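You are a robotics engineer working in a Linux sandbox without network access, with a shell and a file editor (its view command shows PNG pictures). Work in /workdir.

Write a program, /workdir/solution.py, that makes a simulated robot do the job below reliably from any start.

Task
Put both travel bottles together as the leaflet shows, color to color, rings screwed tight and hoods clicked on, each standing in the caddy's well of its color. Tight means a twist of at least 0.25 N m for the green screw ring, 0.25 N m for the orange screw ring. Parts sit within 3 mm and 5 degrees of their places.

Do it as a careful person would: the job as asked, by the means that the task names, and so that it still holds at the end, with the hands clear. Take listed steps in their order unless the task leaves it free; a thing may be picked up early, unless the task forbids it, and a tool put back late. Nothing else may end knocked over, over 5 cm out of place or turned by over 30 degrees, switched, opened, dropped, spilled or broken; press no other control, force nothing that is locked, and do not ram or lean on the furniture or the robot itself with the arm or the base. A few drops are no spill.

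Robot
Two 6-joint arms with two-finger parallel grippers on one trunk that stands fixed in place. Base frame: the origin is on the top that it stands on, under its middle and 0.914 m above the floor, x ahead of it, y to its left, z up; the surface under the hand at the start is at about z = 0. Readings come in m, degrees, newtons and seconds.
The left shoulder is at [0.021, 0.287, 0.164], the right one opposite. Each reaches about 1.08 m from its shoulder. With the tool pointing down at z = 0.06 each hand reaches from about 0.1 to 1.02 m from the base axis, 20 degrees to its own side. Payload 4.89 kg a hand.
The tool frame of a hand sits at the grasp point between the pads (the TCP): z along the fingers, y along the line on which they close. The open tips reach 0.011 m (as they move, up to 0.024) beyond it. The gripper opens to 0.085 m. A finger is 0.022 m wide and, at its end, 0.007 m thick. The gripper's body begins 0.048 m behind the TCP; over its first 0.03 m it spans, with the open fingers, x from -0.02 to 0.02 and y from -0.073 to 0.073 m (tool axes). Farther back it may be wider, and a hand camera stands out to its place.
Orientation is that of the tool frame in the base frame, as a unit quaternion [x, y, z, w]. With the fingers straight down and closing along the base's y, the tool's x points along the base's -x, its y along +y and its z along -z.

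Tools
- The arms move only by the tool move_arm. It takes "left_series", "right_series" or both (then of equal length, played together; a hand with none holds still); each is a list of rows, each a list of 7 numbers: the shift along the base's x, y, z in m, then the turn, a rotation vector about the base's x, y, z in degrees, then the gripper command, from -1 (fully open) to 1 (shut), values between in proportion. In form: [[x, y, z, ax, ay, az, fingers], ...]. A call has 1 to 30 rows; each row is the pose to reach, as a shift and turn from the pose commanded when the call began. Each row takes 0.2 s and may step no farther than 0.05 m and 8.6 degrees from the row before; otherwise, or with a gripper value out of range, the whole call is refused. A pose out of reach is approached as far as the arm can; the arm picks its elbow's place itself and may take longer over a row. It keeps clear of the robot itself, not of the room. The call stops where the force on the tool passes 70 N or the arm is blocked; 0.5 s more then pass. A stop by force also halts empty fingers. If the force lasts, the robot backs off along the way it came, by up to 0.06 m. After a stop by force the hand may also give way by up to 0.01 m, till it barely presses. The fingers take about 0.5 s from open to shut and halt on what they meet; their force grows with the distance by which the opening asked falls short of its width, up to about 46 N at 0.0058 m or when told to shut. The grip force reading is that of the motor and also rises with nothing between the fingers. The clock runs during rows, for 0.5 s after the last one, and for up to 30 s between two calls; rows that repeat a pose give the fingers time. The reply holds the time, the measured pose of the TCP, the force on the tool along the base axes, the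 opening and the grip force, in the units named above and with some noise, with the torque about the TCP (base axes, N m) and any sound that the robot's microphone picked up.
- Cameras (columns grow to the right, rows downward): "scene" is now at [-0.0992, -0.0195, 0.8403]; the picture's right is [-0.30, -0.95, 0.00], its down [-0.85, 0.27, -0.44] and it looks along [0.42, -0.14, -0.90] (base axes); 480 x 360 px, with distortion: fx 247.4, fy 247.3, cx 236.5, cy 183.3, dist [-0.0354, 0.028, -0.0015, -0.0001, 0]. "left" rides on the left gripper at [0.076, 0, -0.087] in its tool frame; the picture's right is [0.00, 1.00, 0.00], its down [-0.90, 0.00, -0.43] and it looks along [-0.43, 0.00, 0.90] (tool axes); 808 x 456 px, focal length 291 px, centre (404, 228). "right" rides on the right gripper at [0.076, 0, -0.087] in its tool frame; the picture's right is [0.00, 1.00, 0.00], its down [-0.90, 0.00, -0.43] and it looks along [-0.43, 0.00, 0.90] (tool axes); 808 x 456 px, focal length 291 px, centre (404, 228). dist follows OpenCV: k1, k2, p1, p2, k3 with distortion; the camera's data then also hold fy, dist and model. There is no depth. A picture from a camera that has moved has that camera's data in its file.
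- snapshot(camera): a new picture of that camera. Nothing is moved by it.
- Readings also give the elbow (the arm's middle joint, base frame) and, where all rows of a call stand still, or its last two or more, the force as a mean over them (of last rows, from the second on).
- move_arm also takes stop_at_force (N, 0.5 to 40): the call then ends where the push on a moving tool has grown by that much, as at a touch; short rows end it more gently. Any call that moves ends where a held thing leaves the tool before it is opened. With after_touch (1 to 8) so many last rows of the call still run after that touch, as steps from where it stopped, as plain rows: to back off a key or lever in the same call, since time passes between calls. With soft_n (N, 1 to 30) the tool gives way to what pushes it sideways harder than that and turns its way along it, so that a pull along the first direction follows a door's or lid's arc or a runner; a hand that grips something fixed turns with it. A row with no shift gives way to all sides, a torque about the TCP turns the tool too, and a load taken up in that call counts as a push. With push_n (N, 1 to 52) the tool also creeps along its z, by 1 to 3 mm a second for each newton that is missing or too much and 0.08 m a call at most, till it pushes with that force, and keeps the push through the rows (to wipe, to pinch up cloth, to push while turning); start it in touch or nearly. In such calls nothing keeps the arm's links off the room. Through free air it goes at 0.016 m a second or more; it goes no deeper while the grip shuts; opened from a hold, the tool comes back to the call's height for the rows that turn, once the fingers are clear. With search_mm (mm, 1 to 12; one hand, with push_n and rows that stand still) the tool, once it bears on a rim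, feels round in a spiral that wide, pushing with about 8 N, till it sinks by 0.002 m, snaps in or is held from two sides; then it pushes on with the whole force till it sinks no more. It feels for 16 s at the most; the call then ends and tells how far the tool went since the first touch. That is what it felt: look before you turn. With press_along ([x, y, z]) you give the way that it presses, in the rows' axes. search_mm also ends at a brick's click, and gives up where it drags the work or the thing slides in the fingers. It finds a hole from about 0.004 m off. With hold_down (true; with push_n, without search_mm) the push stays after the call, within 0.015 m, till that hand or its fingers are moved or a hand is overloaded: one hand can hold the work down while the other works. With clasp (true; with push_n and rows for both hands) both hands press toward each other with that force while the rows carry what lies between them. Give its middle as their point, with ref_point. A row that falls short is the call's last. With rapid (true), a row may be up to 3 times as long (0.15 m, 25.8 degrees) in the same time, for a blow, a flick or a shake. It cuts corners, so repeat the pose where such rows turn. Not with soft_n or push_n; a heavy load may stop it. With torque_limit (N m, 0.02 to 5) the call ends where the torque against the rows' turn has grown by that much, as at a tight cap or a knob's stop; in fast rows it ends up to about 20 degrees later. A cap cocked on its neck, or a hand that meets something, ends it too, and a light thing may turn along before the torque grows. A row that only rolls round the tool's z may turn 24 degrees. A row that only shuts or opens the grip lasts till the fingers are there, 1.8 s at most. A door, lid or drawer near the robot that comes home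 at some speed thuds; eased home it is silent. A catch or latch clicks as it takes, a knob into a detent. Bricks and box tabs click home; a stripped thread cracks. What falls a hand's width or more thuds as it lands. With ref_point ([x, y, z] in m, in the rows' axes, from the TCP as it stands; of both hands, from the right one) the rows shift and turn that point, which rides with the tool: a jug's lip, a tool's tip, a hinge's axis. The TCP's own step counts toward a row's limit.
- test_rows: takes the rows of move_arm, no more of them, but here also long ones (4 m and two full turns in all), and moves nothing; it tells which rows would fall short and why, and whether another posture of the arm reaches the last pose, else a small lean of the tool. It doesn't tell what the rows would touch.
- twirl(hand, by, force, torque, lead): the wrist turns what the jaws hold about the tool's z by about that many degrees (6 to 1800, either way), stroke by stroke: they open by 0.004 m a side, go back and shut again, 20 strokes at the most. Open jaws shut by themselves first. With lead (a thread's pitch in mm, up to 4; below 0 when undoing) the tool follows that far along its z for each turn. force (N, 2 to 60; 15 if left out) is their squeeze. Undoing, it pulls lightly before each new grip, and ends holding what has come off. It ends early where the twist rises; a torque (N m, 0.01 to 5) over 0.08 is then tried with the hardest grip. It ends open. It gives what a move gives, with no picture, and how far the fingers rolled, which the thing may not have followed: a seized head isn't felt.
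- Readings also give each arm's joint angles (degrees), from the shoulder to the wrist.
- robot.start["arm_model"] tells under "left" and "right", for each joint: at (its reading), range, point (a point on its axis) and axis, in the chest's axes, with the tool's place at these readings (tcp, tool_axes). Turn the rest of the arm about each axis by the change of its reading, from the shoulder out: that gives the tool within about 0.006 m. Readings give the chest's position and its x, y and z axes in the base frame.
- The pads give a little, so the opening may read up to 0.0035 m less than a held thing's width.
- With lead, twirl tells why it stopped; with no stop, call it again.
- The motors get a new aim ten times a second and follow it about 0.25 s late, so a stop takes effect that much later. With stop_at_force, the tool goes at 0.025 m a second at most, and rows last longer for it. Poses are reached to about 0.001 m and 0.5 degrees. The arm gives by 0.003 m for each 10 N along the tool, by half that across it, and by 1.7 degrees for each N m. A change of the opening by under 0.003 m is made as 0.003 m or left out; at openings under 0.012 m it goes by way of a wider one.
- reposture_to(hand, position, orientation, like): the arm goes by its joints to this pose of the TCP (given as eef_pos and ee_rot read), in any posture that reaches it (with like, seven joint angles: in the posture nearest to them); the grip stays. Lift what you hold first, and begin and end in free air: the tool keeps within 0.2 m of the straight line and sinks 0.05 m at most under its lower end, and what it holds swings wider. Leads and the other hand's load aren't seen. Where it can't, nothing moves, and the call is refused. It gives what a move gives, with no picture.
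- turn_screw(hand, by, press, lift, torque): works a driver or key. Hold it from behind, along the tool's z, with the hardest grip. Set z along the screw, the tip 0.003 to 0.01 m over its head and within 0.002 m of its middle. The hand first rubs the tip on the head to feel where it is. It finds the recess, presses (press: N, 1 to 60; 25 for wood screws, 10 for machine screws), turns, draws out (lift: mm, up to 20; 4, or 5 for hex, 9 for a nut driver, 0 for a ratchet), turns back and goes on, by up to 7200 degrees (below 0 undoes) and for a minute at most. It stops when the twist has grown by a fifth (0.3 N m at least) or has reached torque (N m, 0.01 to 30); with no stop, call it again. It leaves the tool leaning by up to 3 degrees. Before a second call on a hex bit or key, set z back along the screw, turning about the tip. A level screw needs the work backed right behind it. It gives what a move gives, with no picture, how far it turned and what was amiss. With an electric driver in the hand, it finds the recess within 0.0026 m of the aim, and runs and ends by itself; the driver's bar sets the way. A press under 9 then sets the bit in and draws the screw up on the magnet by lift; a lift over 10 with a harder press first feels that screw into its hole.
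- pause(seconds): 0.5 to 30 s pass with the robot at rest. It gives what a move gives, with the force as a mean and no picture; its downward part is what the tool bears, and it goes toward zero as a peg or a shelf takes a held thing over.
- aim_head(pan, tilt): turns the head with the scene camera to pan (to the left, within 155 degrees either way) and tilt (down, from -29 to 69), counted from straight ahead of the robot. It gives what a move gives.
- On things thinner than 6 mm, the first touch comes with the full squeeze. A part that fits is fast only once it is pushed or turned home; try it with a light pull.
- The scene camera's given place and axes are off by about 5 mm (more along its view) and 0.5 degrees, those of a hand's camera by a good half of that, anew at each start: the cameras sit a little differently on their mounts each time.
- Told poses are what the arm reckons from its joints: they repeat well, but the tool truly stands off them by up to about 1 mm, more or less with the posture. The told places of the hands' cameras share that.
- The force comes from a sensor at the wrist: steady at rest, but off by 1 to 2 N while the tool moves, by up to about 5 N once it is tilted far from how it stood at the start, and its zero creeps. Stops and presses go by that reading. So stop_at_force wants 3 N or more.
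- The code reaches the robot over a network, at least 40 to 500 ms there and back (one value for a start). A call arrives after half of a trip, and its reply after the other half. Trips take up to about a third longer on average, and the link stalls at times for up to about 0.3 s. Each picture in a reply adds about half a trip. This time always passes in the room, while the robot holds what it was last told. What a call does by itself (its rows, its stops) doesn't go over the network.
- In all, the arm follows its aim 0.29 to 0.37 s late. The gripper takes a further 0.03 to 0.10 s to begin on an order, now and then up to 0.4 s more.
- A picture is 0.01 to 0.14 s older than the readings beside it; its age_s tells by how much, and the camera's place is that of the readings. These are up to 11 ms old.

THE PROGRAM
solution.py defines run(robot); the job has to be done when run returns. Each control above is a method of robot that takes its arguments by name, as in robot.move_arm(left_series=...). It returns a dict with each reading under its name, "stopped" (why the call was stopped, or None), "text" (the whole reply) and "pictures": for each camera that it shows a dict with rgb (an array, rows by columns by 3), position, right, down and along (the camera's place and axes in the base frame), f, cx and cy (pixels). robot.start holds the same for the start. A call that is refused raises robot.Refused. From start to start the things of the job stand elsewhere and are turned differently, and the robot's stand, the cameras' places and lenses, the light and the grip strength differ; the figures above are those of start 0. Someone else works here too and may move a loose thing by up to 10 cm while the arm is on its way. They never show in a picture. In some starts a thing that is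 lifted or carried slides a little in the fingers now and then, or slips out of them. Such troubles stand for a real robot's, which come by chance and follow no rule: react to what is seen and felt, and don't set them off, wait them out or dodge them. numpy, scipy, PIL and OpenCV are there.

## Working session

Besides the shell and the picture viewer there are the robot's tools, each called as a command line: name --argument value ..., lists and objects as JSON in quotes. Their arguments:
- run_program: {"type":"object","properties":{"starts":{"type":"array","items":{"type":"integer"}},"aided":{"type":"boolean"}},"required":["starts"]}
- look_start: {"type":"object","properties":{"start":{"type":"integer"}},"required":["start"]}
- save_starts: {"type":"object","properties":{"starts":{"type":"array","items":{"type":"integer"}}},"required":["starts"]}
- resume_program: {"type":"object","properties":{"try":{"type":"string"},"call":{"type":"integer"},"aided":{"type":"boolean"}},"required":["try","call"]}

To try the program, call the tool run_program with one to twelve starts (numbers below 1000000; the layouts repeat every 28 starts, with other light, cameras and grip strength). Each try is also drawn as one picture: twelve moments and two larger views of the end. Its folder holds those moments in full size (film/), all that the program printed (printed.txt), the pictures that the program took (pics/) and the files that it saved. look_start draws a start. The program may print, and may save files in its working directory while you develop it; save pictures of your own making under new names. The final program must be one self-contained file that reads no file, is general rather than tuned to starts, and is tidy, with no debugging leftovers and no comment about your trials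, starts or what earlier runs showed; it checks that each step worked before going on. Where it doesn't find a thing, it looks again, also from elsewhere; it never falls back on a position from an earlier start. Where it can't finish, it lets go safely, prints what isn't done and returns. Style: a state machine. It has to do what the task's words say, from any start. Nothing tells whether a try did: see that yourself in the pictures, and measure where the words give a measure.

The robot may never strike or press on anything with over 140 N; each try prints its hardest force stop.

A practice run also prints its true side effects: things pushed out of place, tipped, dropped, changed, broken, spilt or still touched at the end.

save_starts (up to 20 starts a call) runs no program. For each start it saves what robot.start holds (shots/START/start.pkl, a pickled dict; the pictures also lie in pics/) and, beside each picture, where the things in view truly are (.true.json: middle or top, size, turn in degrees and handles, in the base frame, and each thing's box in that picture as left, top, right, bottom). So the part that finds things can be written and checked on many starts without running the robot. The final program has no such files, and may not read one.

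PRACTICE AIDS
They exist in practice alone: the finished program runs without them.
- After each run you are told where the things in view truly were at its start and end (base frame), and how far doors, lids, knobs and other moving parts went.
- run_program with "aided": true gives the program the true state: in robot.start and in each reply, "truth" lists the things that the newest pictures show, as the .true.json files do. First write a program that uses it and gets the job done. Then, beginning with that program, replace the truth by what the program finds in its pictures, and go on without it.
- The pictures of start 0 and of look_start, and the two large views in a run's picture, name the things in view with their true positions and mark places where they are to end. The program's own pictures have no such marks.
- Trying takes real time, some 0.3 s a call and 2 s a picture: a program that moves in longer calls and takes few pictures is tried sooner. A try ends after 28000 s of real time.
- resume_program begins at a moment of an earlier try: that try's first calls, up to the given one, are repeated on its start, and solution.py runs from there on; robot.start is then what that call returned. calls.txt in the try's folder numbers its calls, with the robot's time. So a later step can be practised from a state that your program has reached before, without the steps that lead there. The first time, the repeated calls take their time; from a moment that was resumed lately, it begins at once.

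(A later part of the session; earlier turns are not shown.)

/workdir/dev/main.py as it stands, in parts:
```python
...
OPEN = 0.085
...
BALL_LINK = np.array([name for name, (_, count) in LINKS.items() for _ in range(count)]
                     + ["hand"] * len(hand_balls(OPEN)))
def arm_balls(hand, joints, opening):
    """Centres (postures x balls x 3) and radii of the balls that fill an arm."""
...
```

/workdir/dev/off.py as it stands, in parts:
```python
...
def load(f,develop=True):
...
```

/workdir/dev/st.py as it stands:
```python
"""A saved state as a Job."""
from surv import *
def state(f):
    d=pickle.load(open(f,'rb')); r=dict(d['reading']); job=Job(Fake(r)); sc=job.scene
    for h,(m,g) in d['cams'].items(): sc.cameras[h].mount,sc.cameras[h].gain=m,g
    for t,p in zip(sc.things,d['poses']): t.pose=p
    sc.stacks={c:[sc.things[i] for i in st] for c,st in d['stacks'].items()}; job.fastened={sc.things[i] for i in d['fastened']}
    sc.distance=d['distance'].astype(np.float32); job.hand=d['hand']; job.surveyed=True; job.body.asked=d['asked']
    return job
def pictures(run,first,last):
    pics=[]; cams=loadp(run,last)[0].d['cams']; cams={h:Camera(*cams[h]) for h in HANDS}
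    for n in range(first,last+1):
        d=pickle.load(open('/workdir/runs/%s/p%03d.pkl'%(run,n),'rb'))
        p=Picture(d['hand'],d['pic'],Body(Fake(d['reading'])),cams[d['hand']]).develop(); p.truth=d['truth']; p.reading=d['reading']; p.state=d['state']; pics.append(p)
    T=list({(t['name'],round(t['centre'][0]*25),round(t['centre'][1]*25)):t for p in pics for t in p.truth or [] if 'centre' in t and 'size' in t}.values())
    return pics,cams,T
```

run_program --starts '[40,41,42,43,44,45,46,47,48,49,50,51]' --aided true

```text
start 40: the program ran to its end; ended at 1566 s after 826 calls; force stops 0; side effects: none; picture: runs/028_start40/film.png
truly, at the start (base frame, m): bottle caddy middle [0.321, 0.002, 0.019], turned -89.0 degrees; green travel bottle middle [0.425, -0.063, 0.053], turned 98.0 degrees; bottle vent middle [0.428, 0.014, 0.036], turned -95.0 degrees; orange travel bottle middle [0.169, 0.106, 0.053], turned -152.0 degrees; bottle vent middle [0.386, -0.377, 0.036], turned -56.0 degrees; bottle teat middle [0.306, 0.281, 0.02], turned -60.0 degrees; green screw ring middle [0.238, -0.206, 0.01], turned -87.0 degrees; green bottle hood middle [0.04, -0.178, 0.028], turned -75.0 degrees; orange screw ring middle [0.206, 0.2, 0.01], turned 154.0 degrees; orange bottle hood middle [0.202, -0.113, 0.028], turned 98.0 degrees; card terminal plug middle [0.68, 0.35, 0.068], turned 90.0 degrees; stretch wrap roll middle [0.75, -0.3, 0.075], turned 90.0 degrees; label printer plug middle [0.68, -0.11, 0.068], turned 90.0 degrees; bottle leaflet middle [0.499, 0.322, 0.133], turned -91.0 degrees; scanner cradle plug middle [0.68, 0.13, 0.068], turned 90.0 degrees; label roll cover middle [0.878, -0.13, 0.111], turned to -0.0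 degrees (shut 0.0, open 100.0)
truly, at the end (base frame, m): bottle caddy middle [0.323, 0.003, 0.019], turned -89.0 degrees; green travel bottle middle [0.322, 0.053, 0.059], turned -2.0 degrees; bottle vent middle [0.324, -0.047, 0.089], turned -144.0 degrees; orange travel bottle middle [0.325, -0.048, 0.059], turned -95.0 degrees; green screw ring middle [0.322, 0.053, 0.108], turned 108.0 degrees; green bottle hood middle [0.322, 0.053, 0.131], turned -105.0 degrees; orange screw ring middle [0.325, -0.048, 0.108], turned -58.0 degrees; orange bottle hood middle [0.325, -0.048, 0.131], turned 102.0 degrees; bottle leaflet middle [0.499, 0.322, 0.133], turned -91.0 degrees; sealed water bottle middle [0.65, 0.59, 0.101], turned 90.0 degrees; pothos cutting middle [0.496, -0.736, 0.115], turned 90.0 degrees; drying stand middle [0.43, -0.225, 0.034], turned -90.0 degrees; glass plant bowl middle [0.495, -0.75, 0.063], turned 90.0 degrees
truly, parts that move: label roll cover turns from 0 (shut) to 100 (open) degrees: -0 at the start, -0 to -0 on the way, -0 at the end; scan button slides from 0 (shut) to 2 (open) mm: -0 at the start, -0 to -0 on the way, -0 at the end; serving drawer slides from 0 (shut) to 430 (open) mm: 0 at the start, 0 to 0 on the way, 0 at the end; wrap top drawer slides from 0 (shut) to 430 (open) mm: 0 at the start, 0 to 0 on the way, 0 at the end; wrap second drawer slides from 0 (shut) to 430 (open) mm: 0 at the start, 0 to 0 on the way, 0 at the end; label text dial turns from -60 (shut) to 60 (open) degrees: -60 at the start, -60 to -60 on the way, -60 at the end
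Setback: the right hand was stopped on its way out: dev drop.
Setback: the right arm was stopped on its way: stopped in row 1 (right hand): the held thing left the tool; the commanded pose is now the measured one.
Setback: the right arm was stopped on its way: dev drop.
Setback: the right arm was stopped on its way: dev drop.
Setback: the left hand was stopped on its way out: dev drop.
Setback: the right arm was stopped on its way: dev drop.
Setback: the left arm was stopped on its way: dev drop.
Setback: the right hand was stopped on its way out: dev drop.
Setback: the left arm was stopped on its way: dev drop.
Setback: the green hood stopped 12 mm short of its place.
Both bottles are put together and stand in their wells.

start 41: the program ran to its end; ended at 864 s after 484 calls; force stops 0; side effects: none; picture: runs/028_start41/film.png
truly, at the start (base frame, m): bottle caddy middle [0.418, 0.07, 0.019], turned 93.0 degrees; green travel bottle middle [0.291, 0.107, 0.053], turned -29.0 degrees; bottle vent middle [0.539, -0.044, 0.036], turned 4.0 degrees; bottle teat middle [0.351, -0.288, 0.02], turned -145.0 degrees; orange travel bottle middle [0.27, 0.236, 0.053], turned 26.0 degrees; bottle vent middle [0.304, 0.001, 0.036], turned 126.0 degrees; bottle teat middle [0.249, 0.377, 0.02], turned 28.0 degrees; green screw ring middle [0.172, -0.237, 0.01], turned -147.0 degrees; green bottle hood middle [0.499, -0.262, 0.028], turned -126.0 degrees; orange screw ring middle [0.29, 0.489, 0.01], turned 99.0 degrees; orange bottle hood middle [0.206, 0.01, 0.028], turned -22.0 degrees; drying stand middle [0.43, -0.125, 0.034], turned -90.0 degrees; bottle leaflet middle [0.493, 0.427, 0.133], turned -88.0 degrees; stretch wrap roll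 middle [0.75, -0.2, 0.075], turned 90.0 degrees; label printer cord middle [0.752, -0.018, 0.011]; label roll cover middle [0.878, -0.03, 0.111], turned to -0.0 degrees (shut 0.0, open 100.0)
truly, at the end (base frame, m): bottle caddy middle [0.418, 0.069, 0.019], turned 93.0 degrees; green travel bottle middle [0.42, 0.02, 0.059], turned -60.0 degrees; bottle vent middle [0.421, 0.02, 0.089], turned 5.0 degrees; orange travel bottle middle [0.417, 0.119, 0.059], turned -103.0 degrees; green screw ring middle [0.42, 0.02, 0.108], turned 15.0 degrees; green bottle hood middle [0.42, 0.02, 0.131], turned -95.0 degrees; orange screw ring middle [0.417, 0.119, 0.108], turned -156.0 degrees; orange bottle hood middle [0.417, 0.119, 0.131], turned 5.0 degrees; bottle leaflet middle [0.493, 0.427, 0.133], turned -88.0 degrees; pothos cutting middle [0.496, -0.636, 0.115], turned 90.0 degrees; glass plant bowl middle [0.495, -0.65, 0.063], turned 90.0 degrees
truly, parts that move: label roll cover turns from 0 (shut) to 100 (open) degrees: -0 at the start, -0 to -0 on the way, -0 at the end; scan button slides from 0 (shut) to 2 (open) mm: -0 at the start, -0 to -0 on the way, -0 at the end; label text dial turns from -60 (shut) to 60 (open) degrees: -60 at the start, -60 to -60 on the way, -60 at the end
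Setback: the green bottle is not where it was.
Setback: the left arm was stopped on its way: dev drop.
Setback: I find no clear grasp for a bottle.
Setback: the grey teat stopped 9 mm short of its place.
Setback: the right arm was stopped on its way: dev drop.
Setback: the left hand was stopped on its way out: dev drop.
Both bottles are put together and stand in their wells.

start 42: the program ran to its end; ended at 878 s after 467 calls; force stops 0; side effects: none; picture: runs/028_start42/film.png
truly, at the start (base frame, m): bottle caddy middle [0.393, -0.012, 0.019], turned 19.0 degrees; green travel bottle middle [0.113, -0.166, 0.053], turned 102.0 degrees; bottle vent middle [0.374, -0.153, 0.036], turned -1.0 degrees; bottle teat middle [0.343, -0.298, 0.02], turned -17.0 degrees; orange travel bottle middle [0.167, 0.061, 0.053], turned 92.0 degrees; bottle vent middle [0.508, -0.276, 0.036], turned 49.0 degrees; bottle teat middle [0.204, 0.38, 0.02], turned 165.0 degrees; green screw ring middle [0.296, -0.172, 0.01], turned 14.0 degrees; orange screw ring middle [0.209, 0.269, 0.01], turned 78.0 degrees; orange bottle hood middle [0.353, -0.4, 0.028], turned 46.0 degrees; bottle leaflet middle [0.494, 0.309, 0.133], turned -92.0 degrees; stretch wrap roll middle [0.75, -0.3, 0.075], turned 90.0 degrees; pothos cutting middle [0.496, -0.736, 0.115], turned 90.0 degrees; packing tape roll middle [0.78, -0.42, 0.024], turned 90.0 degrees; scanner cradle cord middle [0.738, 0.123, 0.011]; label printer plug middle [0.68, -0.11, 0.068], turned 90.0 degrees
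truly, at the end (base frame, m): bottle caddy middle [0.395, -0.014, 0.019], turned 19.0 degrees; green travel bottle middle [0.349, -0.031, 0.059], turned 85.0 degrees; bottle vent middle [0.349, -0.031, 0.089], turned -1.0 degrees; orange travel bottle middle [0.442, 0.003, 0.059], turned 57.0 degrees; bottle vent middle [0.442, 0.003, 0.089], turned -157.0 degrees; bottle teat middle [0.442, 0.003, 0.133], turned 155.0 degrees; green screw ring middle [0.349, -0.031, 0.108], turned -159.0 degrees; green bottle hood middle [0.349, -0.031, 0.131], turned -137.0 degrees; orange screw ring middle [0.442, 0.003, 0.108], turned -138.0 degrees; orange bottle hood middle [0.442, 0.003, 0.131], turned 106.0 degrees; bottle leaflet middle [0.494, 0.309, 0.133], turned -92.0 degrees; sealed water bottle middle [0.65, 0.59, 0.101], turned 90.0 degrees; pothos cutting middle [0.496, -0.736, 0.115], turned 90.0 degrees; drying stand middle [0.43, -0.225, 0.034], turned -90.0 degrees; glass plant bowl middle [0.495, -0.75, 0.063], turned 90.0 degrees
truly, parts that move: label roll cover turns from 0 (shut) to 100 (open) degrees: -0 at the start, -0 to -0 on the way, -0 at the end; scan button slides from 0 (shut) to 2 (open) mm: -0 at the start, -0 to -0 on the way, -0 at the end; wrap top drawer slides from 0 (shut) to 430 (open) mm: 0 at the start, 0 to 0 on the way, 0 at the end; serving drawer slides from 0 (shut) to 430 (open) mm: 0 at the start, 0 to 0 on the way, 0 at the end; wrap second drawer slides from 0 (shut) to 430 (open) mm: 0 at the start, 0 to 0 on the way, 0 at the end
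Setback: the blue vent is not where it was.
Setback: the right arm was stopped on its way: dev drop.
Setback: the grey teat stopped 6 mm short of its place.
Setback: the left arm was stopped on its way: dev drop.
Both bottles are put together and stand in their wells.

start 43: the program ran to its end; ended at 1868 s after 928 calls; force stops 0; side effects: none; picture: runs/028_start43/film.png
truly, at the start (base frame, m): bottle caddy middle [0.336, -0.043, 0.019], turned -93.0 degrees; green travel bottle middle [0.444, 0.044, 0.053], turned 76.0 degrees; bottle vent middle [0.321, -0.206, 0.036], turned -46.0 degrees; bottle teat middle [0.4, -0.34, 0.02], turned -87.0 degrees; orange travel bottle middle [0.288, 0.098, 0.053], turned -91.0 degrees; bottle vent middle [0.479, -0.088, 0.036], turned 161.0 degrees; bottle teat middle [0.265, 0.175, 0.02], turned 59.0 degrees; green screw ring middle [0.433, -0.431, 0.01], turned 66.0 degrees; green bottle hood middle [0.023, -0.267, 0.028], turned -29.0 degrees; orange screw ring middle [0.146, 0.225, 0.01], turned -2.0 degrees; orange bottle hood middle [0.131, -0.041, 0.028], turned -18.0 degrees; drying stand middle [0.43, -0.225, 0.034], turned -90.0 degrees; stretch wrap roll middle [0.75, -0.3, 0.075], turned 90.0 degrees; bottle leaflet middle [0.419, 0.374, 0.133], turned -90.0 degrees; scanner cradle cord middle [0.738, 0.123, 0.011]; packing tape roll middle [0.78, -0.42, 0.024], turned 90.0 degrees
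truly, at the end (base frame, m): bottle caddy middle [0.337, -0.042, 0.019], turned -93.0 degrees; green travel bottle middle [0.34, 0.008, 0.059], turned 80.0 degrees; bottle vent middle [0.34, 0.008, 0.089], turned -25.0 degrees; bottle teat middle [0.335, -0.092, 0.133], turned -60.0 degrees; orange travel bottle middle [0.335, -0.092, 0.059], turned -119.0 degrees; green screw ring middle [0.34, 0.008, 0.108], turned -69.0 degrees; green bottle hood middle [0.34, 0.008, 0.131], turned -38.0 degrees; orange screw ring middle [0.335, -0.092, 0.108], turned -25.0 degrees; orange bottle hood middle [0.249, -0.373, 0.028], turned -172.0 degrees; bottle leaflet middle [0.419, 0.374, 0.133], turned -90.0 degrees; sealed water bottle middle [0.65, 0.59, 0.101], turned 90.0 degrees; pothos cutting middle [0.496, -0.736, 0.115], turned 90.0 degrees; card terminal plug middle [0.68, 0.35, 0.068], turned 90.0 degrees; drying stand middle [0.43, -0.225, 0.034], turned -90.0 degrees; glass plant bowl middle [0.495, -0.75, 0.063], turned 90.0 degrees
truly, parts that move: label roll cover turns from 0 (shut) to 100 (open) degrees: -0 at the start, -0 to -0 on the way, -0 at the end; serving drawer slides from 0 (shut) to 430 (open) mm: 0 at the start, 0 to 0 on the way, 0 at the end; wrap top drawer slides from 0 (shut) to 430 (open) mm: 0 at the start, 0 to 0 on the way, 0 at the end; scan button slides from 0 (shut) to 2 (open) mm: -0 at the start, -0 to -0 on the way, -0 at the end; wrap second drawer slides from 0 (shut) to 430 (open) mm: 0 at the start, 0 to 0 on the way, 0 at the end
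Setback: the right arm was stopped on its way: dev drop.
Setback: the blue vent is not where it was.
Setback: the left arm was stopped on its way: dev drop.
Setback: the blue vent does not sit in its place.
Setback: the right arm was stopped on its way: dev drop.
Setback: the right arm was stopped on its way: dev drop.
Setback: the right hand was stopped on its way out: dev drop.
Setback: the left arm was stopped on its way: dev drop.
Setback: the right arm was stopped on its way: dev drop.
Setback: I find no clear grasp for a hood.
Setback: I find no clear grasp for a hood.
Setback: I find no clear grasp for a hood.
Setback: I find no clear grasp for a hood.
Setback: the hand met something on its way to the orange hood.
Setback: I find no clear grasp for a hood.
Setback: I find no clear grasp for a hood.
Setback: the hand met something on its way to the orange hood.
Setback: the right arm fell short of a pose.
Setback: the orange hood stopped 55 mm short of its place.
Not done for the green bottle: the last check.
Not done for the orange bottle: put in the hood.

start 44: the program ran to its end; ended at 989 s after 549 calls; force stops 0; side effects: none; picture: runs/028_start44/film.png
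truly, at the start (base frame, m): bottle caddy middle [0.333, 0.085, 0.019], turned -84.0 degrees; green travel bottle middle [0.33, -0.175, 0.053], turned -138.0 degrees; bottle vent middle [0.479, -0.279, 0.036], turned 105.0 degrees; bottle teat middle [0.229, 0.132, 0.02], turned -45.0 degrees; orange travel bottle middle [0.214, 0.335, 0.053], turned 23.0 degrees; bottle vent middle [0.491, 0.156, 0.036], turned 65.0 degrees; bottle teat middle [0.31, 0.261, 0.02], turned 129.0 degrees; green bottle hood middle [0.313, -0.293, 0.028], turned -64.0 degrees; orange screw ring middle [0.311, 0.448, 0.01], turned 47.0 degrees; card terminal plug middle [0.68, 0.45, 0.068], turned 90.0 degrees; scanner cradle plug middle [0.68, 0.23, 0.068], turned 90.0 degrees; drying stand middle [0.43, -0.125, 0.034], turned -90.0 degrees; bottle leaflet middle [0.484, 0.471, 0.133], turned -90.0 degrees; stretch wrap roll middle [0.75, -0.2, 0.075], turned 90.0 degrees; label printer plug middle [0.68, -0.01, 0.068], turned 90.0 degrees; scanner cradle cord middle [0.738, 0.223, 0.011]
truly, at the end (base frame, m): bottle caddy middle [0.333, 0.085, 0.019], turned -84.0 degrees; green travel bottle middle [0.329, 0.135, 0.059], turned -113.0 degrees; orange travel bottle middle [0.34, 0.035, 0.059], turned 82.0 degrees; bottle vent middle [0.34, 0.035, 0.089], turned 34.0 degrees; green screw ring middle [0.329, 0.135, 0.108], turned 158.0 degrees; green bottle hood middle [0.329, 0.135, 0.131], turned -19.0 degrees; orange screw ring middle [0.34, 0.035, 0.108], turned 148.0 degrees; orange bottle hood middle [0.34, 0.035, 0.131], turned -102.0 degrees; bottle leaflet middle [0.484, 0.471, 0.133], turned -90.0 degrees; pothos cutting middle [0.496, -0.636, 0.115], turned 90.0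 degrees; glass plant bowl middle [0.495, -0.65, 0.063], turned 90.0 degrees; sealed water bottle middle [0.65, 0.69, 0.101], turned 90.0 degrees
truly, parts that move: label roll cover turns from 0 (shut) to 100 (open) degrees: -0 at the start, -0 to -0 on the way, -0 at the end; scan button slides from 0 (shut) to 2 (open) mm: -0 at the start, -0 to -0 on the way, -0 at the end; label text dial turns from -60 (shut) to 60 (open) degrees: -60 at the start, -60 to -60 on the way, -60 at the end
Setback: the orange bottle is not where it was.
Setback: the left arm was stopped on its way: stopped in row 7 (left hand): the arm was blocked (upper arm on something outside); the commanded pose is now the measured one.
Setback: the left arm was stopped on its way: stopped in row 3 (left hand): the arm was blocked (upper arm on something outside); the commanded pose is now the measured one.
Setback: the left arm was stopped on its way: stopped in row 3 (left hand): the arm was blocked (upper arm on something outside); the commanded pose is now the measured one.
Setback: the left arm was stopped on its way: stopped in row 4 (left hand): the arm was blocked (upper arm on something outside); the commanded pose is now the measured one.
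Setback: the right arm was stopped on its way: dev drop.
Setback: I find no clear grasp for a vent.
Setback: I find no clear grasp for a vent.
Setback: the right arm was stopped on its way: dev drop.
Setback: the right arm was stopped on its way: dev drop.
Both bottles are put together and stand in their wells.

start 45: the program ran to its end; ended at 648 s after 367 calls; force stops 0; side effects: none; picture: runs/028_start45/film.png
truly, at the start (base frame, m): bottle caddy middle [0.333, 0.085, 0.019], turned -86.0 degrees; green travel bottle middle [0.316, -0.289, 0.053], turned 171.0 degrees; bottle vent middle [0.25, -0.087, 0.036], turned -156.0 degrees; bottle teat middle [0.499, 0.053, 0.02], turned -58.0 degrees; bottle vent middle [0.323, -0.125, 0.036], turned 55.0 degrees; bottle teat middle [0.327, 0.231, 0.02], turned -26.0 degrees; green screw ring middle [0.41, -0.288, 0.01], turned 76.0 degrees; green bottle hood middle [0.124, 0.066, 0.028], turned 150.0 degrees; orange screw ring middle [0.174, 0.204, 0.01], turned 164.0 degrees; orange bottle hood middle [0.148, -0.076, 0.028], turned -113.0 degrees; bottle leaflet middle [0.5, 0.44, 0.133], turned -90.0 degrees; drying stand middle [0.43, -0.125, 0.034], turned -90.0 degrees; stretch wrap roll middle [0.75, -0.2, 0.075], turned 90.0 degrees; label printer cord middle [0.752, -0.018, 0.011]
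truly, at the end (base frame, m): bottle caddy middle [0.334, 0.084, 0.019], turned -87.0 degrees; green travel bottle middle [0.332, 0.134, 0.059], turned -144.0 degrees; orange travel bottle middle [0.338, 0.033, 0.059], turned -149.0 degrees; bottle vent middle [0.338, 0.033, 0.089], turned 163.0 degrees; green screw ring middle [0.332, 0.134, 0.108], turned -68.0 degrees; green bottle hood middle [0.332, 0.134, 0.131], turned -178.0 degrees; orange screw ring middle [0.338, 0.033, 0.108], turned -29.0 degrees; orange bottle hood middle [0.338, 0.033, 0.131], turned -82.0 degrees; bottle leaflet middle [0.5, 0.44, 0.133], turned -90.0 degrees; pothos cutting middle [0.496, -0.636, 0.115], turned 90.0 degrees; glass plant bowl middle [0.495, -0.65, 0.063], turned 90.0 degrees
truly, parts that move: label roll cover turns from 0 (shut) to 100 (open) degrees: -0 at the start, -0 to -0 on the way, -0 at the end; wrap top drawer slides from 0 (shut) to 430 (open) mm: 0 at the start, 0 to 0 on the way, 0 at the end; serving drawer slides from 0 (shut) to 430 (open) mm: 0 at the start, 0 to 0 on the way, 0 at the end
Setback: the left arm was stopped on its way: dev drop.
Both bottles are put together and stand in their wells.

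start 46: the program ran to its end; ended at 845 s after 458 calls; force stops 0; side effects: none; picture: runs/028_start46/film.png
truly, at the start (base frame, m): bottle caddy middle [0.344, 0.014, 0.019], turned -56.0 degrees; green travel bottle middle [0.323, -0.239, 0.053], turned -14.0 degrees; bottle vent middle [0.536, -0.206, 0.036], turned -35.0 degrees; bottle teat middle [0.241, -0.264, 0.02], turned 50.0 degrees; orange travel bottle middle [0.277, 0.248, 0.053], turned 128.0 degrees; bottle vent middle [0.49, 0.039, 0.036], turned 175.0 degrees; bottle teat middle [0.257, 0.164, 0.02], turned 126.0 degrees; green screw ring middle [0.153, -0.008, 0.01], turned -67.0 degrees; green bottle hood middle [0.129, -0.287, 0.028], turned -150.0 degrees; orange bottle hood middle [0.096, -0.182, 0.028], turned -59.0 degrees; bottle leaflet middle [0.471, 0.358, 0.133], turned -93.0 degrees; drying stand middle [0.43, -0.175, 0.034], turned -90.0 degrees; scanner cradle cord middle [0.738, 0.173, 0.011]; stretch wrap roll middle [0.75, -0.25, 0.075], turned 90.0 degrees; packing tape roll middle [0.78, -0.37, 0.024], turned 90.0 degrees
truly, at the end (base frame, m): bottle caddy middle [0.347, 0.017, 0.019], turned -56.0 degrees; green travel bottle middle [0.319, 0.059, 0.059], turned 1.0 degrees; bottle vent middle [0.375, -0.025, 0.089], turned -81.0 degrees; orange travel bottle middle [0.375, -0.024, 0.059], turned 91.0 degrees; bottle vent middle [0.319, 0.059, 0.089], turned -177.0 degrees; green screw ring middle [0.319, 0.059, 0.108], turned 90.0 degrees; green bottle hood middle [0.319, 0.059, 0.131], turned -144.0 degrees; orange screw ring middle [0.375, -0.024, 0.108], turned 147.0 degrees; orange bottle hood middle [0.375, -0.024, 0.131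], turned -55.0 degrees; bottle leaflet middle [0.471, 0.358, 0.133], turned -93.0 degrees; pothos cutting middle [0.496, -0.686, 0.115], turned 90.0 degrees; sealed water bottle middle [0.65, 0.64, 0.101], turned 90.0 degrees; glass plant bowl middle [0.495, -0.7, 0.063], turned 90.0 degrees
truly, parts that move: label roll cover turns from 0 (shut) to 100 (open) degrees: -0 at the start, -0 to -0 on the way, -0 at the end; wrap top drawer slides from 0 (shut) to 430 (open) mm: 0 at the start, 0 to 0 on the way, 0 at the end; serving drawer slides from 0 (shut) to 430 (open) mm: 0 at the start, 0 to 0 on the way, 0 at the end; wrap second drawer slides from 0 (shut) to 430 (open) mm: 0 at the start, 0 to 0 on the way, 0 at the end
Setback: the left arm was stopped on its way: dev drop.
Setback: the right arm was stopped on its way: dev drop.
Setback: the blue vent does not sit in its place.
Setback: the left hand was stopped on its way out: dev drop.
Both bottles are put together and stand in their wells.

start 47: the program ran to its end; ended at 1722 s after 814 calls; force stops 0; side effects: none; picture: runs/028_start47/film.png
truly, at the start (base frame, m): bottle caddy middle [0.378, 0.065, 0.019], turned 46.0 degrees; green travel bottle middle [0.261, -0.099, 0.053], turned -116.0 degrees; bottle vent middle [0.12, -0.281, 0.036], turned 33.0 degrees; bottle teat middle [0.119, -0.034, 0.02], turned -29.0 degrees; orange travel bottle middle [0.281, 0.234, 0.053], turned 122.0 degrees; bottle vent middle [0.453, -0.211, 0.016], turned 11.0 degrees; bottle teat middle [0.043, 0.24, 0.02], turned 143.0 degrees; green screw ring middle [0.23, -0.204, 0.01], turned -16.0 degrees; green bottle hood middle [0.176, 0.083, 0.028], turned -156.0 degrees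; orange screw ring middle [0.17, 0.263, 0.01], turned 13.0 degrees; orange bottle hood middle [0.395, -0.289, 0.028], turned 158.0 degrees; scanner cradle plug middle [0.68, 0.23, 0.068], turned 90.0 degrees; stretch wrap roll middle [0.75, -0.2, 0.075], turned 90.0 degrees; label printer plug middle [0.68, -0.01, 0.068], turned 90.0 degrees; drying stand middle [0.415, -0.128, 0.034], turned -87.0 degrees; bottle leaflet middle [0.471, 0.472, 0.133], turned -85.0 degrees
truly, at the end (base frame, m): bottle caddy middle [0.379, 0.066, 0.019], turned 46.0 degrees; green travel bottle middle [0.345, 0.031, 0.059], turned -135.0 degrees; bottle vent middle [0.345, 0.031, 0.089], turned 26.0 degrees; orange travel bottle middle [0.414, 0.103, 0.059], turned 104.0 degrees; bottle vent middle [0.415, 0.103, 0.089], turned -158.0 degrees; bottle teat middle [0.415, 0.103, 0.133], turned -174.0 degrees; green screw ring middle [0.345, 0.031, 0.108], turned 168.0 degrees; green bottle hood middle [0.345, 0.031, 0.131], turned -175.0 degrees; orange screw ring middle [0.414, 0.103, 0.108], turned 152.0 degrees; orange bottle hood middle [0.414, 0.103, 0.131], turned -84.0 degrees; bottle leaflet middle [0.471, 0.472, 0.133], turned -85.0 degrees; pothos cutting middle [0.496, -0.636, 0.115], turned 90.0 degrees; card terminal plug middle [0.68, 0.45, 0.068], turned 90.0 degrees; glass plant bowl middle [0.495, -0.65, 0.063], turned 90.0 degrees; sealed water bottle middle [0.65, 0.69, 0.101], turned 90.0 degrees
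truly, parts that move: label roll cover turns from 0 (shut) to 100 (open) degrees: -0 at the start, -0 to -0 on the way, -0 at the end; scan button slides from 0 (shut) to 2 (open) mm: -0 at the start, -0 to -0 on the way, -0 at the end; serving drawer slides from 0 (shut) to 430 (open) mm: 0 at the start, 0 to 0 on the way, 0 at the end; label text dial turns from -60 (shut) to 60 (open) degrees: -60 at the start, -60 to -60 on the way, -60 at the end
Setback: the left arm was stopped on its way: dev drop.
Setback: I find no clear grasp for a bottle.
Setback: I find no clear grasp for a bottle.
Setback: the hand met something on its way to the green bottle.
Setback: the hand met something on its way to the green bottle.
Setback: the hand met something on its way to the green bottle.
Setback: the right arm was stopped on its way: dev drop.
Setback: the blue vent does not sit in its place.
Setback: the grey teat stopped 6 mm short of its place.
Setback: the left arm was stopped on its way: dev drop.
Setback: the left arm was stopped on its way: dev drop.
Both bottles are put together and stand in their wells.

start 48: the program ran to its end; ended at 850 s after 494 calls; force stops 0; side effects: none; picture: runs/028_start48/film.png
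truly, at the start (base frame, m): bottle caddy middle [0.242, 0.016, 0.019], turned -11.0 degrees; green travel bottle middle [0.503, 0.024, 0.053], turned -25.0 degrees; bottle vent middle [0.369, -0.331, 0.036], turned 14.0 degrees; bottle teat middle [0.405, -0.005, 0.02], turned -107.0 degrees; orange travel bottle middle [0.086, 0.091, 0.053], turned 77.0 degrees; bottle vent middle [0.551, -0.157, 0.036], turned 30.0 degrees; bottle teat middle [0.281, 0.362, 0.02], turned 132.0 degrees; green screw ring middle [0.268, -0.341, 0.01], turned -54.0 degrees; green bottle hood middle [0.208, -0.138, 0.028], turned -179.0 degrees; orange screw ring middle [0.27, 0.142, 0.01], turned 127.0 degrees; orange bottle hood middle [0.306, -0.146, 0.028], turned -69.0 degrees; scanner cradle plug middle [0.68, 0.13, 0.068], turned 90.0 degrees; stretch wrap roll middle [0.75, -0.3, 0.075], turned 90.0 degrees; bottle leaflet middle [0.497, 0.326, 0.133], turned -92.0 degrees; label printer plug middle [0.68, -0.11, 0.068], turned 90.0 degrees; drying stand middle [0.43, -0.225, 0.034], turned -90.0 degrees
truly, at the end (base frame, m): bottle caddy middle [0.244, 0.017, 0.019], turned -11.0 degrees; green travel bottle middle [0.196, 0.026, 0.059], turned -37.0 degrees; bottle vent middle [0.196, 0.026, 0.089], turned 68.0 degrees; orange travel bottle middle [0.294, 0.008, 0.059], turned 44.0 degrees; bottle vent middle [0.294, 0.008, 0.089], turned 11.0 degrees; green screw ring middle [0.196, 0.026, 0.108], turned 122.0 degrees; green bottle hood middle [0.196, 0.026, 0.131], turned -175.0 degrees; orange screw ring middle [0.294, 0.008, 0.108], turned -77.0 degrees; orange bottle hood middle [0.294, 0.008, 0.131], turned -59.0 degrees; bottle leaflet middle [0.497, 0.326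, 0.133], turned -92.0 degrees; sealed water bottle middle [0.65, 0.59, 0.101], turned 90.0 degrees; pothos cutting middle [0.496, -0.736, 0.115], turned 90.0 degrees; drying stand middle [0.43, -0.225, 0.034], turned -90.0 degrees; glass plant bowl middle [0.495, -0.75, 0.063], turned 90.0 degrees
truly, parts that move: label roll cover turns from 0 (shut) to 100 (open) degrees: -0 at the start, -0 to -0 on the way, -0 at the end; scan button slides from 0 (shut) to 2 (open) mm: -0 at the start, -0 to -0 on the way, -0 at the end; serving drawer slides from 0 (shut) to 430 (open) mm: 0 at the start, 0 to 0 on the way, 0 at the end; wrap top drawer slides from 0 (shut) to 430 (open) mm: 0 at the start, 0 to 0 on the way, 0 at the end; wrap second drawer slides from 0 (shut) to 430 (open) mm: 0 at the start, 0 to 0 on the way, 0 at the end
Setback: the right hand was stopped on its way out: stopped in row 6 (right hand): the held thing left the tool; the commanded pose is now the measured one.
Setback: the right arm was stopped on its way: dev drop.
Setback: the right hand was stopped on its way out: dev drop.
Setback: the right arm was stopped on its way: dev drop.
Setback: the right arm was stopped on its way: dev drop.
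Setback: the grey teat stopped 8 mm short of its place.
Both bottles are put together and stand in their wells.

start 49: the program ran to its end; ended at 950 s after 491 calls; force stops 0; side effects: none; picture: runs/028_start49/film.png
truly, at the start (base frame, m): bottle caddy middle [0.231, 0.175, 0.019], turned 168.0 degrees; green travel bottle middle [0.364, -0.194, 0.053], turned -178.0 degrees; bottle vent middle [0.496, -0.016, 0.036], turned -99.0 degrees; bottle teat middle [0.423, 0.098, 0.02], turned 70.0 degrees; orange travel bottle middle [0.266, 0.552, 0.053], turned -173.0 degrees; bottle vent middle [0.31, 0.071, 0.036], turned 0.0 degrees; bottle teat middle [0.029, 0.283, 0.02], turned 153.0 degrees; green screw ring middle [0.207, 0.047, 0.01], turned -112.0 degrees; green bottle hood middle [0.099, -0.106, 0.028], turned 60.0 degrees; orange bottle hood middle [0.236, -0.166, 0.028], turned 44.0 degrees; bottle leaflet middle [0.447, 0.51, 0.133], turned -91.0 degrees; drying stand middle [0.38, -0.075, 0.034], turned -90.0 degrees; stretch wrap roll middle [0.7, -0.15, 0.075], turned 90.0 degrees; label printer cord middle [0.702, 0.032, 0.011]; label roll cover middle [0.828, 0.02, 0.111], turned to -0.0 degrees (shut 0.0, open 100.0); card terminal cord middle [0.702, 0.572, 0.009]
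truly, at the end (base frame, m): bottle caddy middle [0.231, 0.173, 0.019], turned 167.0 degrees; green travel bottle middle [0.371, -0.085, 0.121], turned -165.0 degrees; bottle vent middle [0.496, -0.016, 0.036], turned -99.0 degrees; bottle teat middle [0.423, 0.098, 0.02], turned 70.0 degrees; orange travel bottle middle [0.183, 0.184, 0.059], turned 85.0 degrees; bottle vent middle [0.47, -0.269, 0.013], turned 60.0 degrees; bottle teat middle [0.029, 0.283, 0.02], turned 153.0 degrees; green screw ring middle [0.207, 0.047, 0.01], turned -112.0 degrees; green bottle hood middle [0.099, -0.106, 0.028], turned 60.0 degrees; orange screw ring middle [0.178, 0.497, 0.01], turned -118.0 degrees; orange bottle hood middle [0.236, -0.166, 0.028], turned 44.0 degrees; pothos cutting middle [0.446, -0.586, 0.115], turned 90.0 degrees; bottle leaflet middle [0.447, 0.51, 0.133], turned -91.0 degrees; glass plant bowl middle [0.445, -0.6, 0.063], turned 90.0 degrees
truly, parts that move: label roll cover turns from 0 (shut) to 100 (open) degrees: -0 at the start, -0 to -0 on the way, -0 at the end; label text dial turns from -60 (shut) to 60 (open) degrees: -60 at the start, -60 to -60 on the way, -60 at the end; wrap top drawer slides from 0 (shut) to 430 (open) mm: 0 at the start, 0 to 0 on the way, 0 at the end; scan button slides from 0 (shut) to 2 (open) mm: -0 at the start, -0 to -0 on the way, -0 at the end; label printer print button slides from 0 (shut) to 2 (open) mm: -0 at the start, -0 to -0 on the way, -0 at the end
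Setback: the left arm was stopped on its way: dev drop.
Setback: the hand met something on its way to the green bottle.
Setback: the hand met something on its way to the green bottle.
Setback: the hand met something on its way to the green bottle.
Setback: the hand met something on its way to the green bottle.
Setback: the hand met something on its way to the green bottle.
Setback: the green bottle is not where it was.
Setback: the fingers did not get a good grip on the green bottle.
Setback: the green bottle is not where it was.
Setback: the hand met something on its way to the green bottle.
Setback: the hand met something on its way to the green bottle.
Setback: the green bottle is not where it was.
Not done for the green bottle: put in the bottle, put in the vent, put in the teat, put in the ring, put in the hood.
Not done for the orange bottle: put in the vent, put in the teat, put in the ring, put in the hood.

start 50: the program ran to its end; ended at 976 s after 527 calls; force stops 0; side effects: none; picture: runs/028_start50/film.png
truly, at the start (base frame, m): bottle caddy middle [0.296, 0.103, 0.019], turned -104.0 degrees; green travel bottle middle [0.274, -0.074, 0.053], turned -19.0 degrees; bottle vent middle [0.148, -0.048, 0.036], turned -25.0 degrees; bottle teat middle [0.526, 0.079, 0.02], turned -161.0 degrees; bottle vent middle [0.219, -0.265, 0.036], turned 126.0 degrees; bottle teat middle [0.291, 0.286, 0.02], turned -97.0 degrees; green screw ring middle [0.344, -0.181, 0.01], turned 58.0 degrees; green bottle hood middle [0.288, -0.363, 0.028], turned -108.0 degrees; orange screw ring middle [0.285, 0.427, 0.01], turned -4.0 degrees; orange bottle hood middle [0.112, -0.172, 0.028], turned -36.0 degrees; stretch wrap roll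 middle [0.75, -0.2, 0.075], turned 90.0 degrees; bottle leaflet middle [0.491, 0.385, 0.133], turned -93.0 degrees; drying stand middle [0.43, -0.125, 0.034], turned -90.0 degrees; label printer cord middle [0.752, -0.018, 0.011]; label roll cover middle [0.878, -0.03, 0.111], turned to -0.0 degrees (shut 0.0, open 100.0); packing tape roll middle [0.78, -0.32, 0.024], turned 90.0 degrees
truly, at the end (base frame, m): bottle caddy middle [0.296, 0.101, 0.019], turned -103.0 degrees; green travel bottle middle [0.307, 0.15, 0.059], turned 3.0 degrees; bottle vent middle [0.307, 0.151, 0.089], turned 11.0 degrees; bottle teat middle [0.285, 0.053, 0.133], turned 46.0 degrees; orange travel bottle middle [0.285, 0.053, 0.059], turned 57.0 degrees; bottle vent middle [0.285, 0.053, 0.089], turned 156.0 degrees; green bottle hood middle [0.307, 0.15, 0.131], turned -84.0 degrees; orange screw ring middle [0.285, 0.053, 0.108], turned 89.0 degrees; orange bottle hood middle [0.285, 0.053, 0.131], turned -35.0 degrees; bottle leaflet middle [0.491, 0.385, 0.133], turned -93.0 degrees; pothos cutting middle [0.496, -0.636, 0.115], turned 90.0 degrees; glass plant bowl middle [0.495, -0.65, 0.063], turned 90.0 degrees; sealed water bottle middle [0.65, 0.69, 0.101], turned 90.0 degrees
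truly, parts that move: label roll cover turns from 0 (shut) to 100 (open) degrees: -0 at the start, -0 to -0 on the way, -0 at the end; wrap top drawer slides from 0 (shut) to 430 (open) mm: 0 at the start, 0 to 0 on the way, 0 at the end; wrap second drawer slides from 0 (shut) to 430 (open) mm: 0 at the start, 0 to 0 on the way, 0 at the end
Setback: the right arm was stopped on its way: dev drop.
Setback: the left arm was stopped on its way: dev drop.
Setback: the left arm was stopped on its way: dev drop.
Setback: the green hood stopped 12 mm short of its place.
Setback: the right hand was stopped on its way out: dev drop.
Both bottles are put together and stand in their wells.

start 51: the program ran to its end; ended at 1206 s after 550 calls; force stops 0; side effects: none; picture: runs/028_start51/film.png
truly, at the start (base frame, m): bottle caddy middle [0.271, 0.014, 0.019], turned 90.0 degrees; green travel bottle middle [0.397, 0.074, 0.053], turned -108.0 degrees; bottle vent middle [0.344, -0.133, 0.036], turned 41.0 degrees; bottle teat middle [0.243, -0.427, 0.02], turned -139.0 degrees; orange travel bottle middle [0.117, 0.132, 0.053], turned 79.0 degrees; bottle vent middle [0.5, -0.05, 0.036], turned 5.0 degrees; bottle teat middle [0.27, 0.164, 0.02], turned -55.0 degrees; green screw ring middle [0.549, -0.213, 0.01], turned -27.0 degrees; green bottle hood middle [0.124, -0.245, 0.028], turned -176.0 degrees; orange screw ring middle [0.264, 0.432, 0.01], turned 9.0 degrees; orange bottle hood middle [0.249, -0.231, 0.028], turned -74.0 degrees; bottle leaflet middle [0.492, 0.371, 0.133], turned -88.0 degrees; scanner cradle cord middle [0.738, 0.173, 0.011]; drying stand middle [0.43, -0.175, 0.034], turned -90.0 degrees; stretch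 wrap roll middle [0.75, -0.25, 0.075], turned 90.0 degrees; label printer cord middle [0.752, -0.068, 0.011]
truly, at the end (base frame, m): bottle caddy middle [0.273, 0.014, 0.019], turned 90.0 degrees; green travel bottle middle [0.273, -0.035, 0.059], turned -139.0 degrees; bottle vent middle [0.273, -0.036, 0.089], turned 26.0 degrees; bottle teat middle [0.274, 0.065, 0.133], turned -171.0 degrees; orange travel bottle middle [0.274, 0.065, 0.059], turned 85.0 degrees; bottle vent middle [0.274, 0.065, 0.089], turned 124.0 degrees; bottle teat middle [0.274, -0.036, 0.133], turned -88.0 degrees; green screw ring middle [0.273, -0.035, 0.108], turned 172.0 degrees; green bottle hood middle [0.273, -0.035, 0.131], turned -178.0 degrees; orange screw ring middle [0.274, 0.065, 0.108], turned 107.0 degrees; orange bottle hood middle [0.274, 0.065, 0.131], turned -35.0 degrees; bottle leaflet middle [0.492, 0.371, 0.133], turned -88.0 degrees; pothos cutting middle [0.496, -0.686, 0.115], turned 90.0 degrees; sealed water bottle middle [0.65, 0.64, 0.101], turned 90.0 degrees; glass plant bowl middle [0.495, -0.7, 0.063], turned 90.0 degrees
truly, parts that move: label roll cover turns from 0 (shut) to 100 (open) degrees: -0 at the start, -0 to -0 on the way, -0 at the end; wrap top drawer slides from 0 (shut) to 430 (open) mm: 0 at the start, 0 to 0 on the way, 0 at the end; serving drawer slides from 0 (shut) to 430 (open) mm: 0 at the start, 0 to 0 on the way, 0 at the end; scan button slides from 0 (shut) to 2 (open) mm: -0 at the start, -0 to -0 on the way, -0 at the end
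Setback: the left arm was stopped on its way: dev drop.
Setback: the right arm was stopped on its way: dev drop.
Setback: the blue vent does not sit in its place.
Setback: the right arm was stopped on its way: dev drop.
Setback: the grey teat stopped 7 mm short of its place.
Setback: the right arm was stopped on its way: dev drop.
Setback: the right hand was stopped on its way out: dev drop.
Both bottles are put together and stand in their wells.
```

```bash
cd /workdir && grep -n -m1 -B22 "blocked" runs/028_start44/log.txt | cut -c1-170; grep -A3 "blocked" runs/028_start44/log.txt | grep "^   #" | cut -c1-120; grep -c "" runs/028_start44/log.txt; grep -l "on something outside" runs/02[4-8]*/log.txt
```

```text
53-   fit  green bottle dof 4 score 0.83 moved 3.8 -1.8 4.6 foot 1.5 -0.5 4.6 tilt 2.9 ERR 3.0 -0.6 -11.3 tilt 0 yaw -108.0
54-   fit  green bottle dof 4 score 0.25 moved 2.2 -1.1 -0.1 foot 2.6 -1.3 -0.1 tilt 0.5 ERR 1.5 0.1 -24.0 tilt 0 yaw -108.0
55-   fit  green well dof 2 score 0.87 moved -0.8 -0.1 0.0 foot -0.8 -0.1 0.0 tilt 0.0 ERR -0.8 0.2 0.0 tilt 0 yaw -84.0
56-   #61 t118 l n1 [-0.4 0.0 0.1]  -> 327.2 134.6 160.5 F 0.2 0.0 -0.5 Tz 0.02 w 53.4 g 22 q6 -3
57-   #62 t122 l n15 [-0.0 0.1 -73.9] {'stop_at_force': 6.0} -> 327.2 134.7 87.0 F -0.4 -0.2 -0.5 Tz 0.03 w 53.4 g 22 q6 -3
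58-   #63 t124 l n4 [-0.0 0.1 -6.0] {'stop_at_force': 6.0} -> 327.3 134.8 81.4 F 0.3 0.1 -0.4 Tz 0.03 w 53.4 g 22 q6 -3
59-   #64 t125 l n2 [0.0 0.0 0.0]  -> 327.3 134.8 81.4 F 0.2 -0.1 -0.1 Tz 0.03 w 71.0 g 0 q6 -3
60-   #65 t127 l n6 [-0.1 0.1 79.8]  -> 327.6 135.4 161.0 F -0.4 -0.1 -0.4 Tz 0.00 w 71.0 g 0 q6 -3
61-VERIFY #65 real 215
62-   pic 28 #66
63-   fit  green well dof 2 score 0.87 moved -0.2 0.3 0.0 foot -0.2 0.3 0.0 tilt 0.0 ERR -1.0 0.5 0.0 tilt 0 yaw -84.0
64-   fit  green bottle dof 2 score 0.94 moved 0.1 -0.1 0.0 foot 0.1 -0.1 0.0 tilt 0.0 ERR -1.2 1.2 -0.5 tilt 0 yaw -107.0
65-   sits green bottle True 
66-CHOOSE #66 real 216
67-APPROACH #66 real 219
68-   orange bottle 213.5 335.6 52.5 tilt 0 left lean 15 tries 2  park -18.0 cost 1.4
69-   #67 t133 l n21 [-99.3 183.3 -6.6]  -> 228.3 318.1 153.7 F 0.0 0.1 0.0 Tz 0.02 w 80.0 g 0 q6 135
70-   pic 29 #68
71-   fit  orange bottle dof 2 score 0.00 moved 0.0 0.0 0.0 foot 0.0 0.0 0.0 tilt 0.0 ERR 70.5 66.6 -0.5 tilt 0 yaw 39.0
72-TROUBLE the orange bottle is not where it was
73-RECOVER #68 real 225
74-SEARCH #68 real 225
75:   #69 t135 l n17 [229.7 154.0 230.4]  -> 305.7 345.5 251.8 F -1.5 -1.0 -1.5 Tz 0.01 w 84.6 g 0 q6 88 stopped in row 7 (left hand): the arm was blocked (upper arm on s
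   #69 t135 l n17 [229.7 154.0 230.4]  -> 305.7 345.5 251.8 F -1.5 -1.0 -1.5 Tz 0.01 w 84.6 g 0 q6 88 stopped in row 7 (
   #70 t136 l n5 [53.6 105.9 13.6]  -> 309.1 352.3 253.2 F -0.1 0.0 0.6 Tz 0.02 w 84.6 g 0 q6 88 stopped in row 3 (left 
   #71 t137 l n5 [36.1 26.0 31.2]  -> 317.3 358.8 262.0 F -0.1 -0.8 -0.8 Tz -0.03 w 84.6 g 0 q6 79 stopped in row 3 (lef
   #72 t140 l n7 [43.8 41.7 33.5]  -> 361.1 399.6 296.0 F -0.5 -0.3 0.2 Tz -0.03 w 84.6 g 0 q6 30
   #73 t141 l n6 [152.3 105.6 88.9]  -> 399.5 418.3 320.1 F 0.3 0.0 0.3 Tz 0.01 w 84.6 g 0 q6 18 stopped in row 4 (left 
   #74 t143 l n5 [-27.3 12.9 71.7]  -> 372.7 431.5 391.4 F 0.7 1.2 0.8 Tz 0.08 w 84.6 g 0 q6 -12
750
runs/028_start44/log.txt
```

```bash
cd /workdir && export OMP_NUM_THREADS=1; python3 - <<'EOF'
import sys; sys.path.insert(0,'/workdir/dev')
from st import *
d=pickle.load(open('/workdir/runs/028_start44/p029.pkl','rb'))
for t in d['truth']:
    if 'centre' in t: print(t['name'],np.round(t['centre'],3),t.get('tilt'))
d=pickle.load(open('/workdir/runs/028_start44/p030.pkl','rb'))
print()
for t in d['truth']:
    if 'centre' in t and 'orange' in t['name']: print(t['name'],np.round(t['centre'],3),t.get('tilt'))
job=state('/workdir/runs/028_start44/s066.pkl')
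d=pickle.load(open('/workdir/runs/028_start44/p029.pkl','rb')); q=np.delete(d['reading']['left_joint angles'],2); print(q)
c,r=arm_balls('left',q,OPEN)
for n,x,y in zip(BALL_LINK,c[0],r):
    if n in('foot','shoulder','upper'): print(n,x.round(3),y)
EOF
sed -n 69,75p runs/028_start44/calls.txt | cut -c1-200; ls runs/028_start44/film; grep -A14 "#74 " runs/028_start44/log.txt | cut -c1-150
```

```text
bottle caddy [0.333 0.085 0.019] 0
green travel bottle [0.328 0.134 0.059] 0
bottle vent [ 0.479 -0.279  0.036] 0
bottle teat [0.229 0.132 0.02 ] 0
orange travel bottle [0.143 0.269 0.053] 0
bottle vent [0.491 0.156 0.036] 0
bottle teat [0.31  0.261 0.02 ] 0
green screw ring [ 0.143 -0.212  0.01 ] 0
green bottle hood [ 0.313 -0.293  0.028] 0
orange screw ring [0.311 0.448 0.01 ] 0
bottle leaflet [0.484 0.471 0.133] 0
pothos cutting [ 0.496 -0.636  0.115] 0
glass plant bowl [ 0.495 -0.65   0.063] 0

orange travel bottle [0.228 0.263 0.028] 90
orange screw ring [0.311 0.448 0.01 ] 0
[  4.2 -37.8 141.6  93.4 100.6 135.2]
foot [0.06  0.42  0.014] 0.062
foot [0.06  0.42  0.071] 0.062
foot [0.06  0.42  0.127] 0.062
foot [0.06  0.42  0.184] 0.062
shoulder [0.057 0.382 0.164] 0.06
shoulder [0.055 0.352 0.164] 0.06
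shoulder [0.053 0.322 0.164] 0.06
shoulder [0.051 0.292 0.164] 0.06
shoulder [0.048 0.262 0.164] 0.06
upper [0.05  0.282 0.164] 0.05
upper [0.021 0.284 0.201] 0.05
upper [-0.008  0.287  0.239] 0.05
upper [-0.037  0.289  0.276] 0.05
upper [-0.066  0.291  0.313] 0.05
upper [-0.094  0.293  0.351] 0.05
upper [-0.123  0.295  0.388] 0.05
upper [-0.152  0.297  0.425] 0.05
upper [-0.181  0.299  0.463] 0.05
upper [-0.21   0.301  0.5  ] 0.05
69 134.9 s move_arm
70 136.1 s move_arm
71 137.4 s move_arm
72 139.8 s move_arm
73 141.0 s move_arm
74 142.8 s move_arm
75 144.7 s move_arm
00_0s.png
01_39s.png
02_77s.png
03_133s.png
04_165s.png
05_238s.png
06_300s.png
07_429s.png
08_538s.png
09_744s.png
10_872s.png
11_989s.png
   #74 t143 l n5 [-27.3 12.9 71.7]  -> 372.7 431.5 391.4 F 0.7 1.2 0.8 Tz 0.08 w 84.6 g 0 q6 -12
   #75 t145 l n6 [91.8 77.3 -7.2]  -> 464.3 508.8 384.0 F -0.2 0.2 0.7 Tz 0.03 w 84.6 g 0 q6 -37
   #77 t147 l n9 [118.8 -372.6 -17.9]  -> 582.6 136.1 366.0 F -0.2 -0.6 -0.5 Tz -0.04 w 84.6 g 0 q6 25
   #79 t150 l n9 [-275.8 -176.9 -11.3]  -> 306.9 -41.1 355.5 F 0.4 1.4 1.1 Tz 0.14 w 84.6 g 0 q6 -0
   #81 t153 l n8 [-36.3 230.6 -16.4]  -> 271.0 189.5 339.0 F 0.0 1.1 1.6 Tz 0.01 w 84.6 g 0 q6 -62
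   #83 t157 l n17 [-55.3 10.4 30.5]  -> 215.8 199.9 368.9 F 0.4 0.0 0.0 Tz 0.00 w 84.6 g 0 q6 55
   #85 t160 l n8 [181.2 189.3 -27.3]  -> 396.8 390.4 341.4 F -0.5 -1.8 -0.5 Tz 0.01 w 84.6 g 0 q6 44
   search orange bottle  0.98 228.4 263.4 27.5 tilt 89
   #87 t164 l n10 [64.8 73.0 47.2]  -> 461.7 462.3 389.2 F -0.6 -0.7 -0.2 Tz -0.05 w 84.6 g 0 q6 -14
   #88 t165 r n4 [44.8 -0.3 -4.5]  -> 506.6 -462.0 384.9 F 2.8 2.4 2.0 Tz 0.10 w 85.0 g 0 q6 -29
   #90 t168 r n9 [145.5 354.2 -18.1]  -> 651.3 -107.6 367.0 F 1.6 0.3 0.8 Tz 0.05 w 85.0 g 0 q6 29
   #92 t171 r n10 [-404.3 84.4 -11.6]  -> 246.7 -23.5 354.9 F 2.5 2.5 1.7 Tz 0.02 w 85.0 g 0 q6 3
   #94 t173 r n5 [109.7 -167.3 -16.2]  -> 357.5 -191.2 339.4 F 2.0 2.0 1.1 Tz -0.05 w 85.0 g 0 q6 -39
   #96 t176 r n9 [-75.5 37.3 30.4]  -> 281.5 -153.6 369.5 F 0.2 0.1 0.8 Tz -0.02 w 85.0 g 0 q6 16
   #98 t179 r n9 [98.5 -178.0 -27.4]  -> 379.8 -331.1 342.0 F -0.6 -0.2 0.4 Tz -0.06 w 85.0 g 0 q6 33
```

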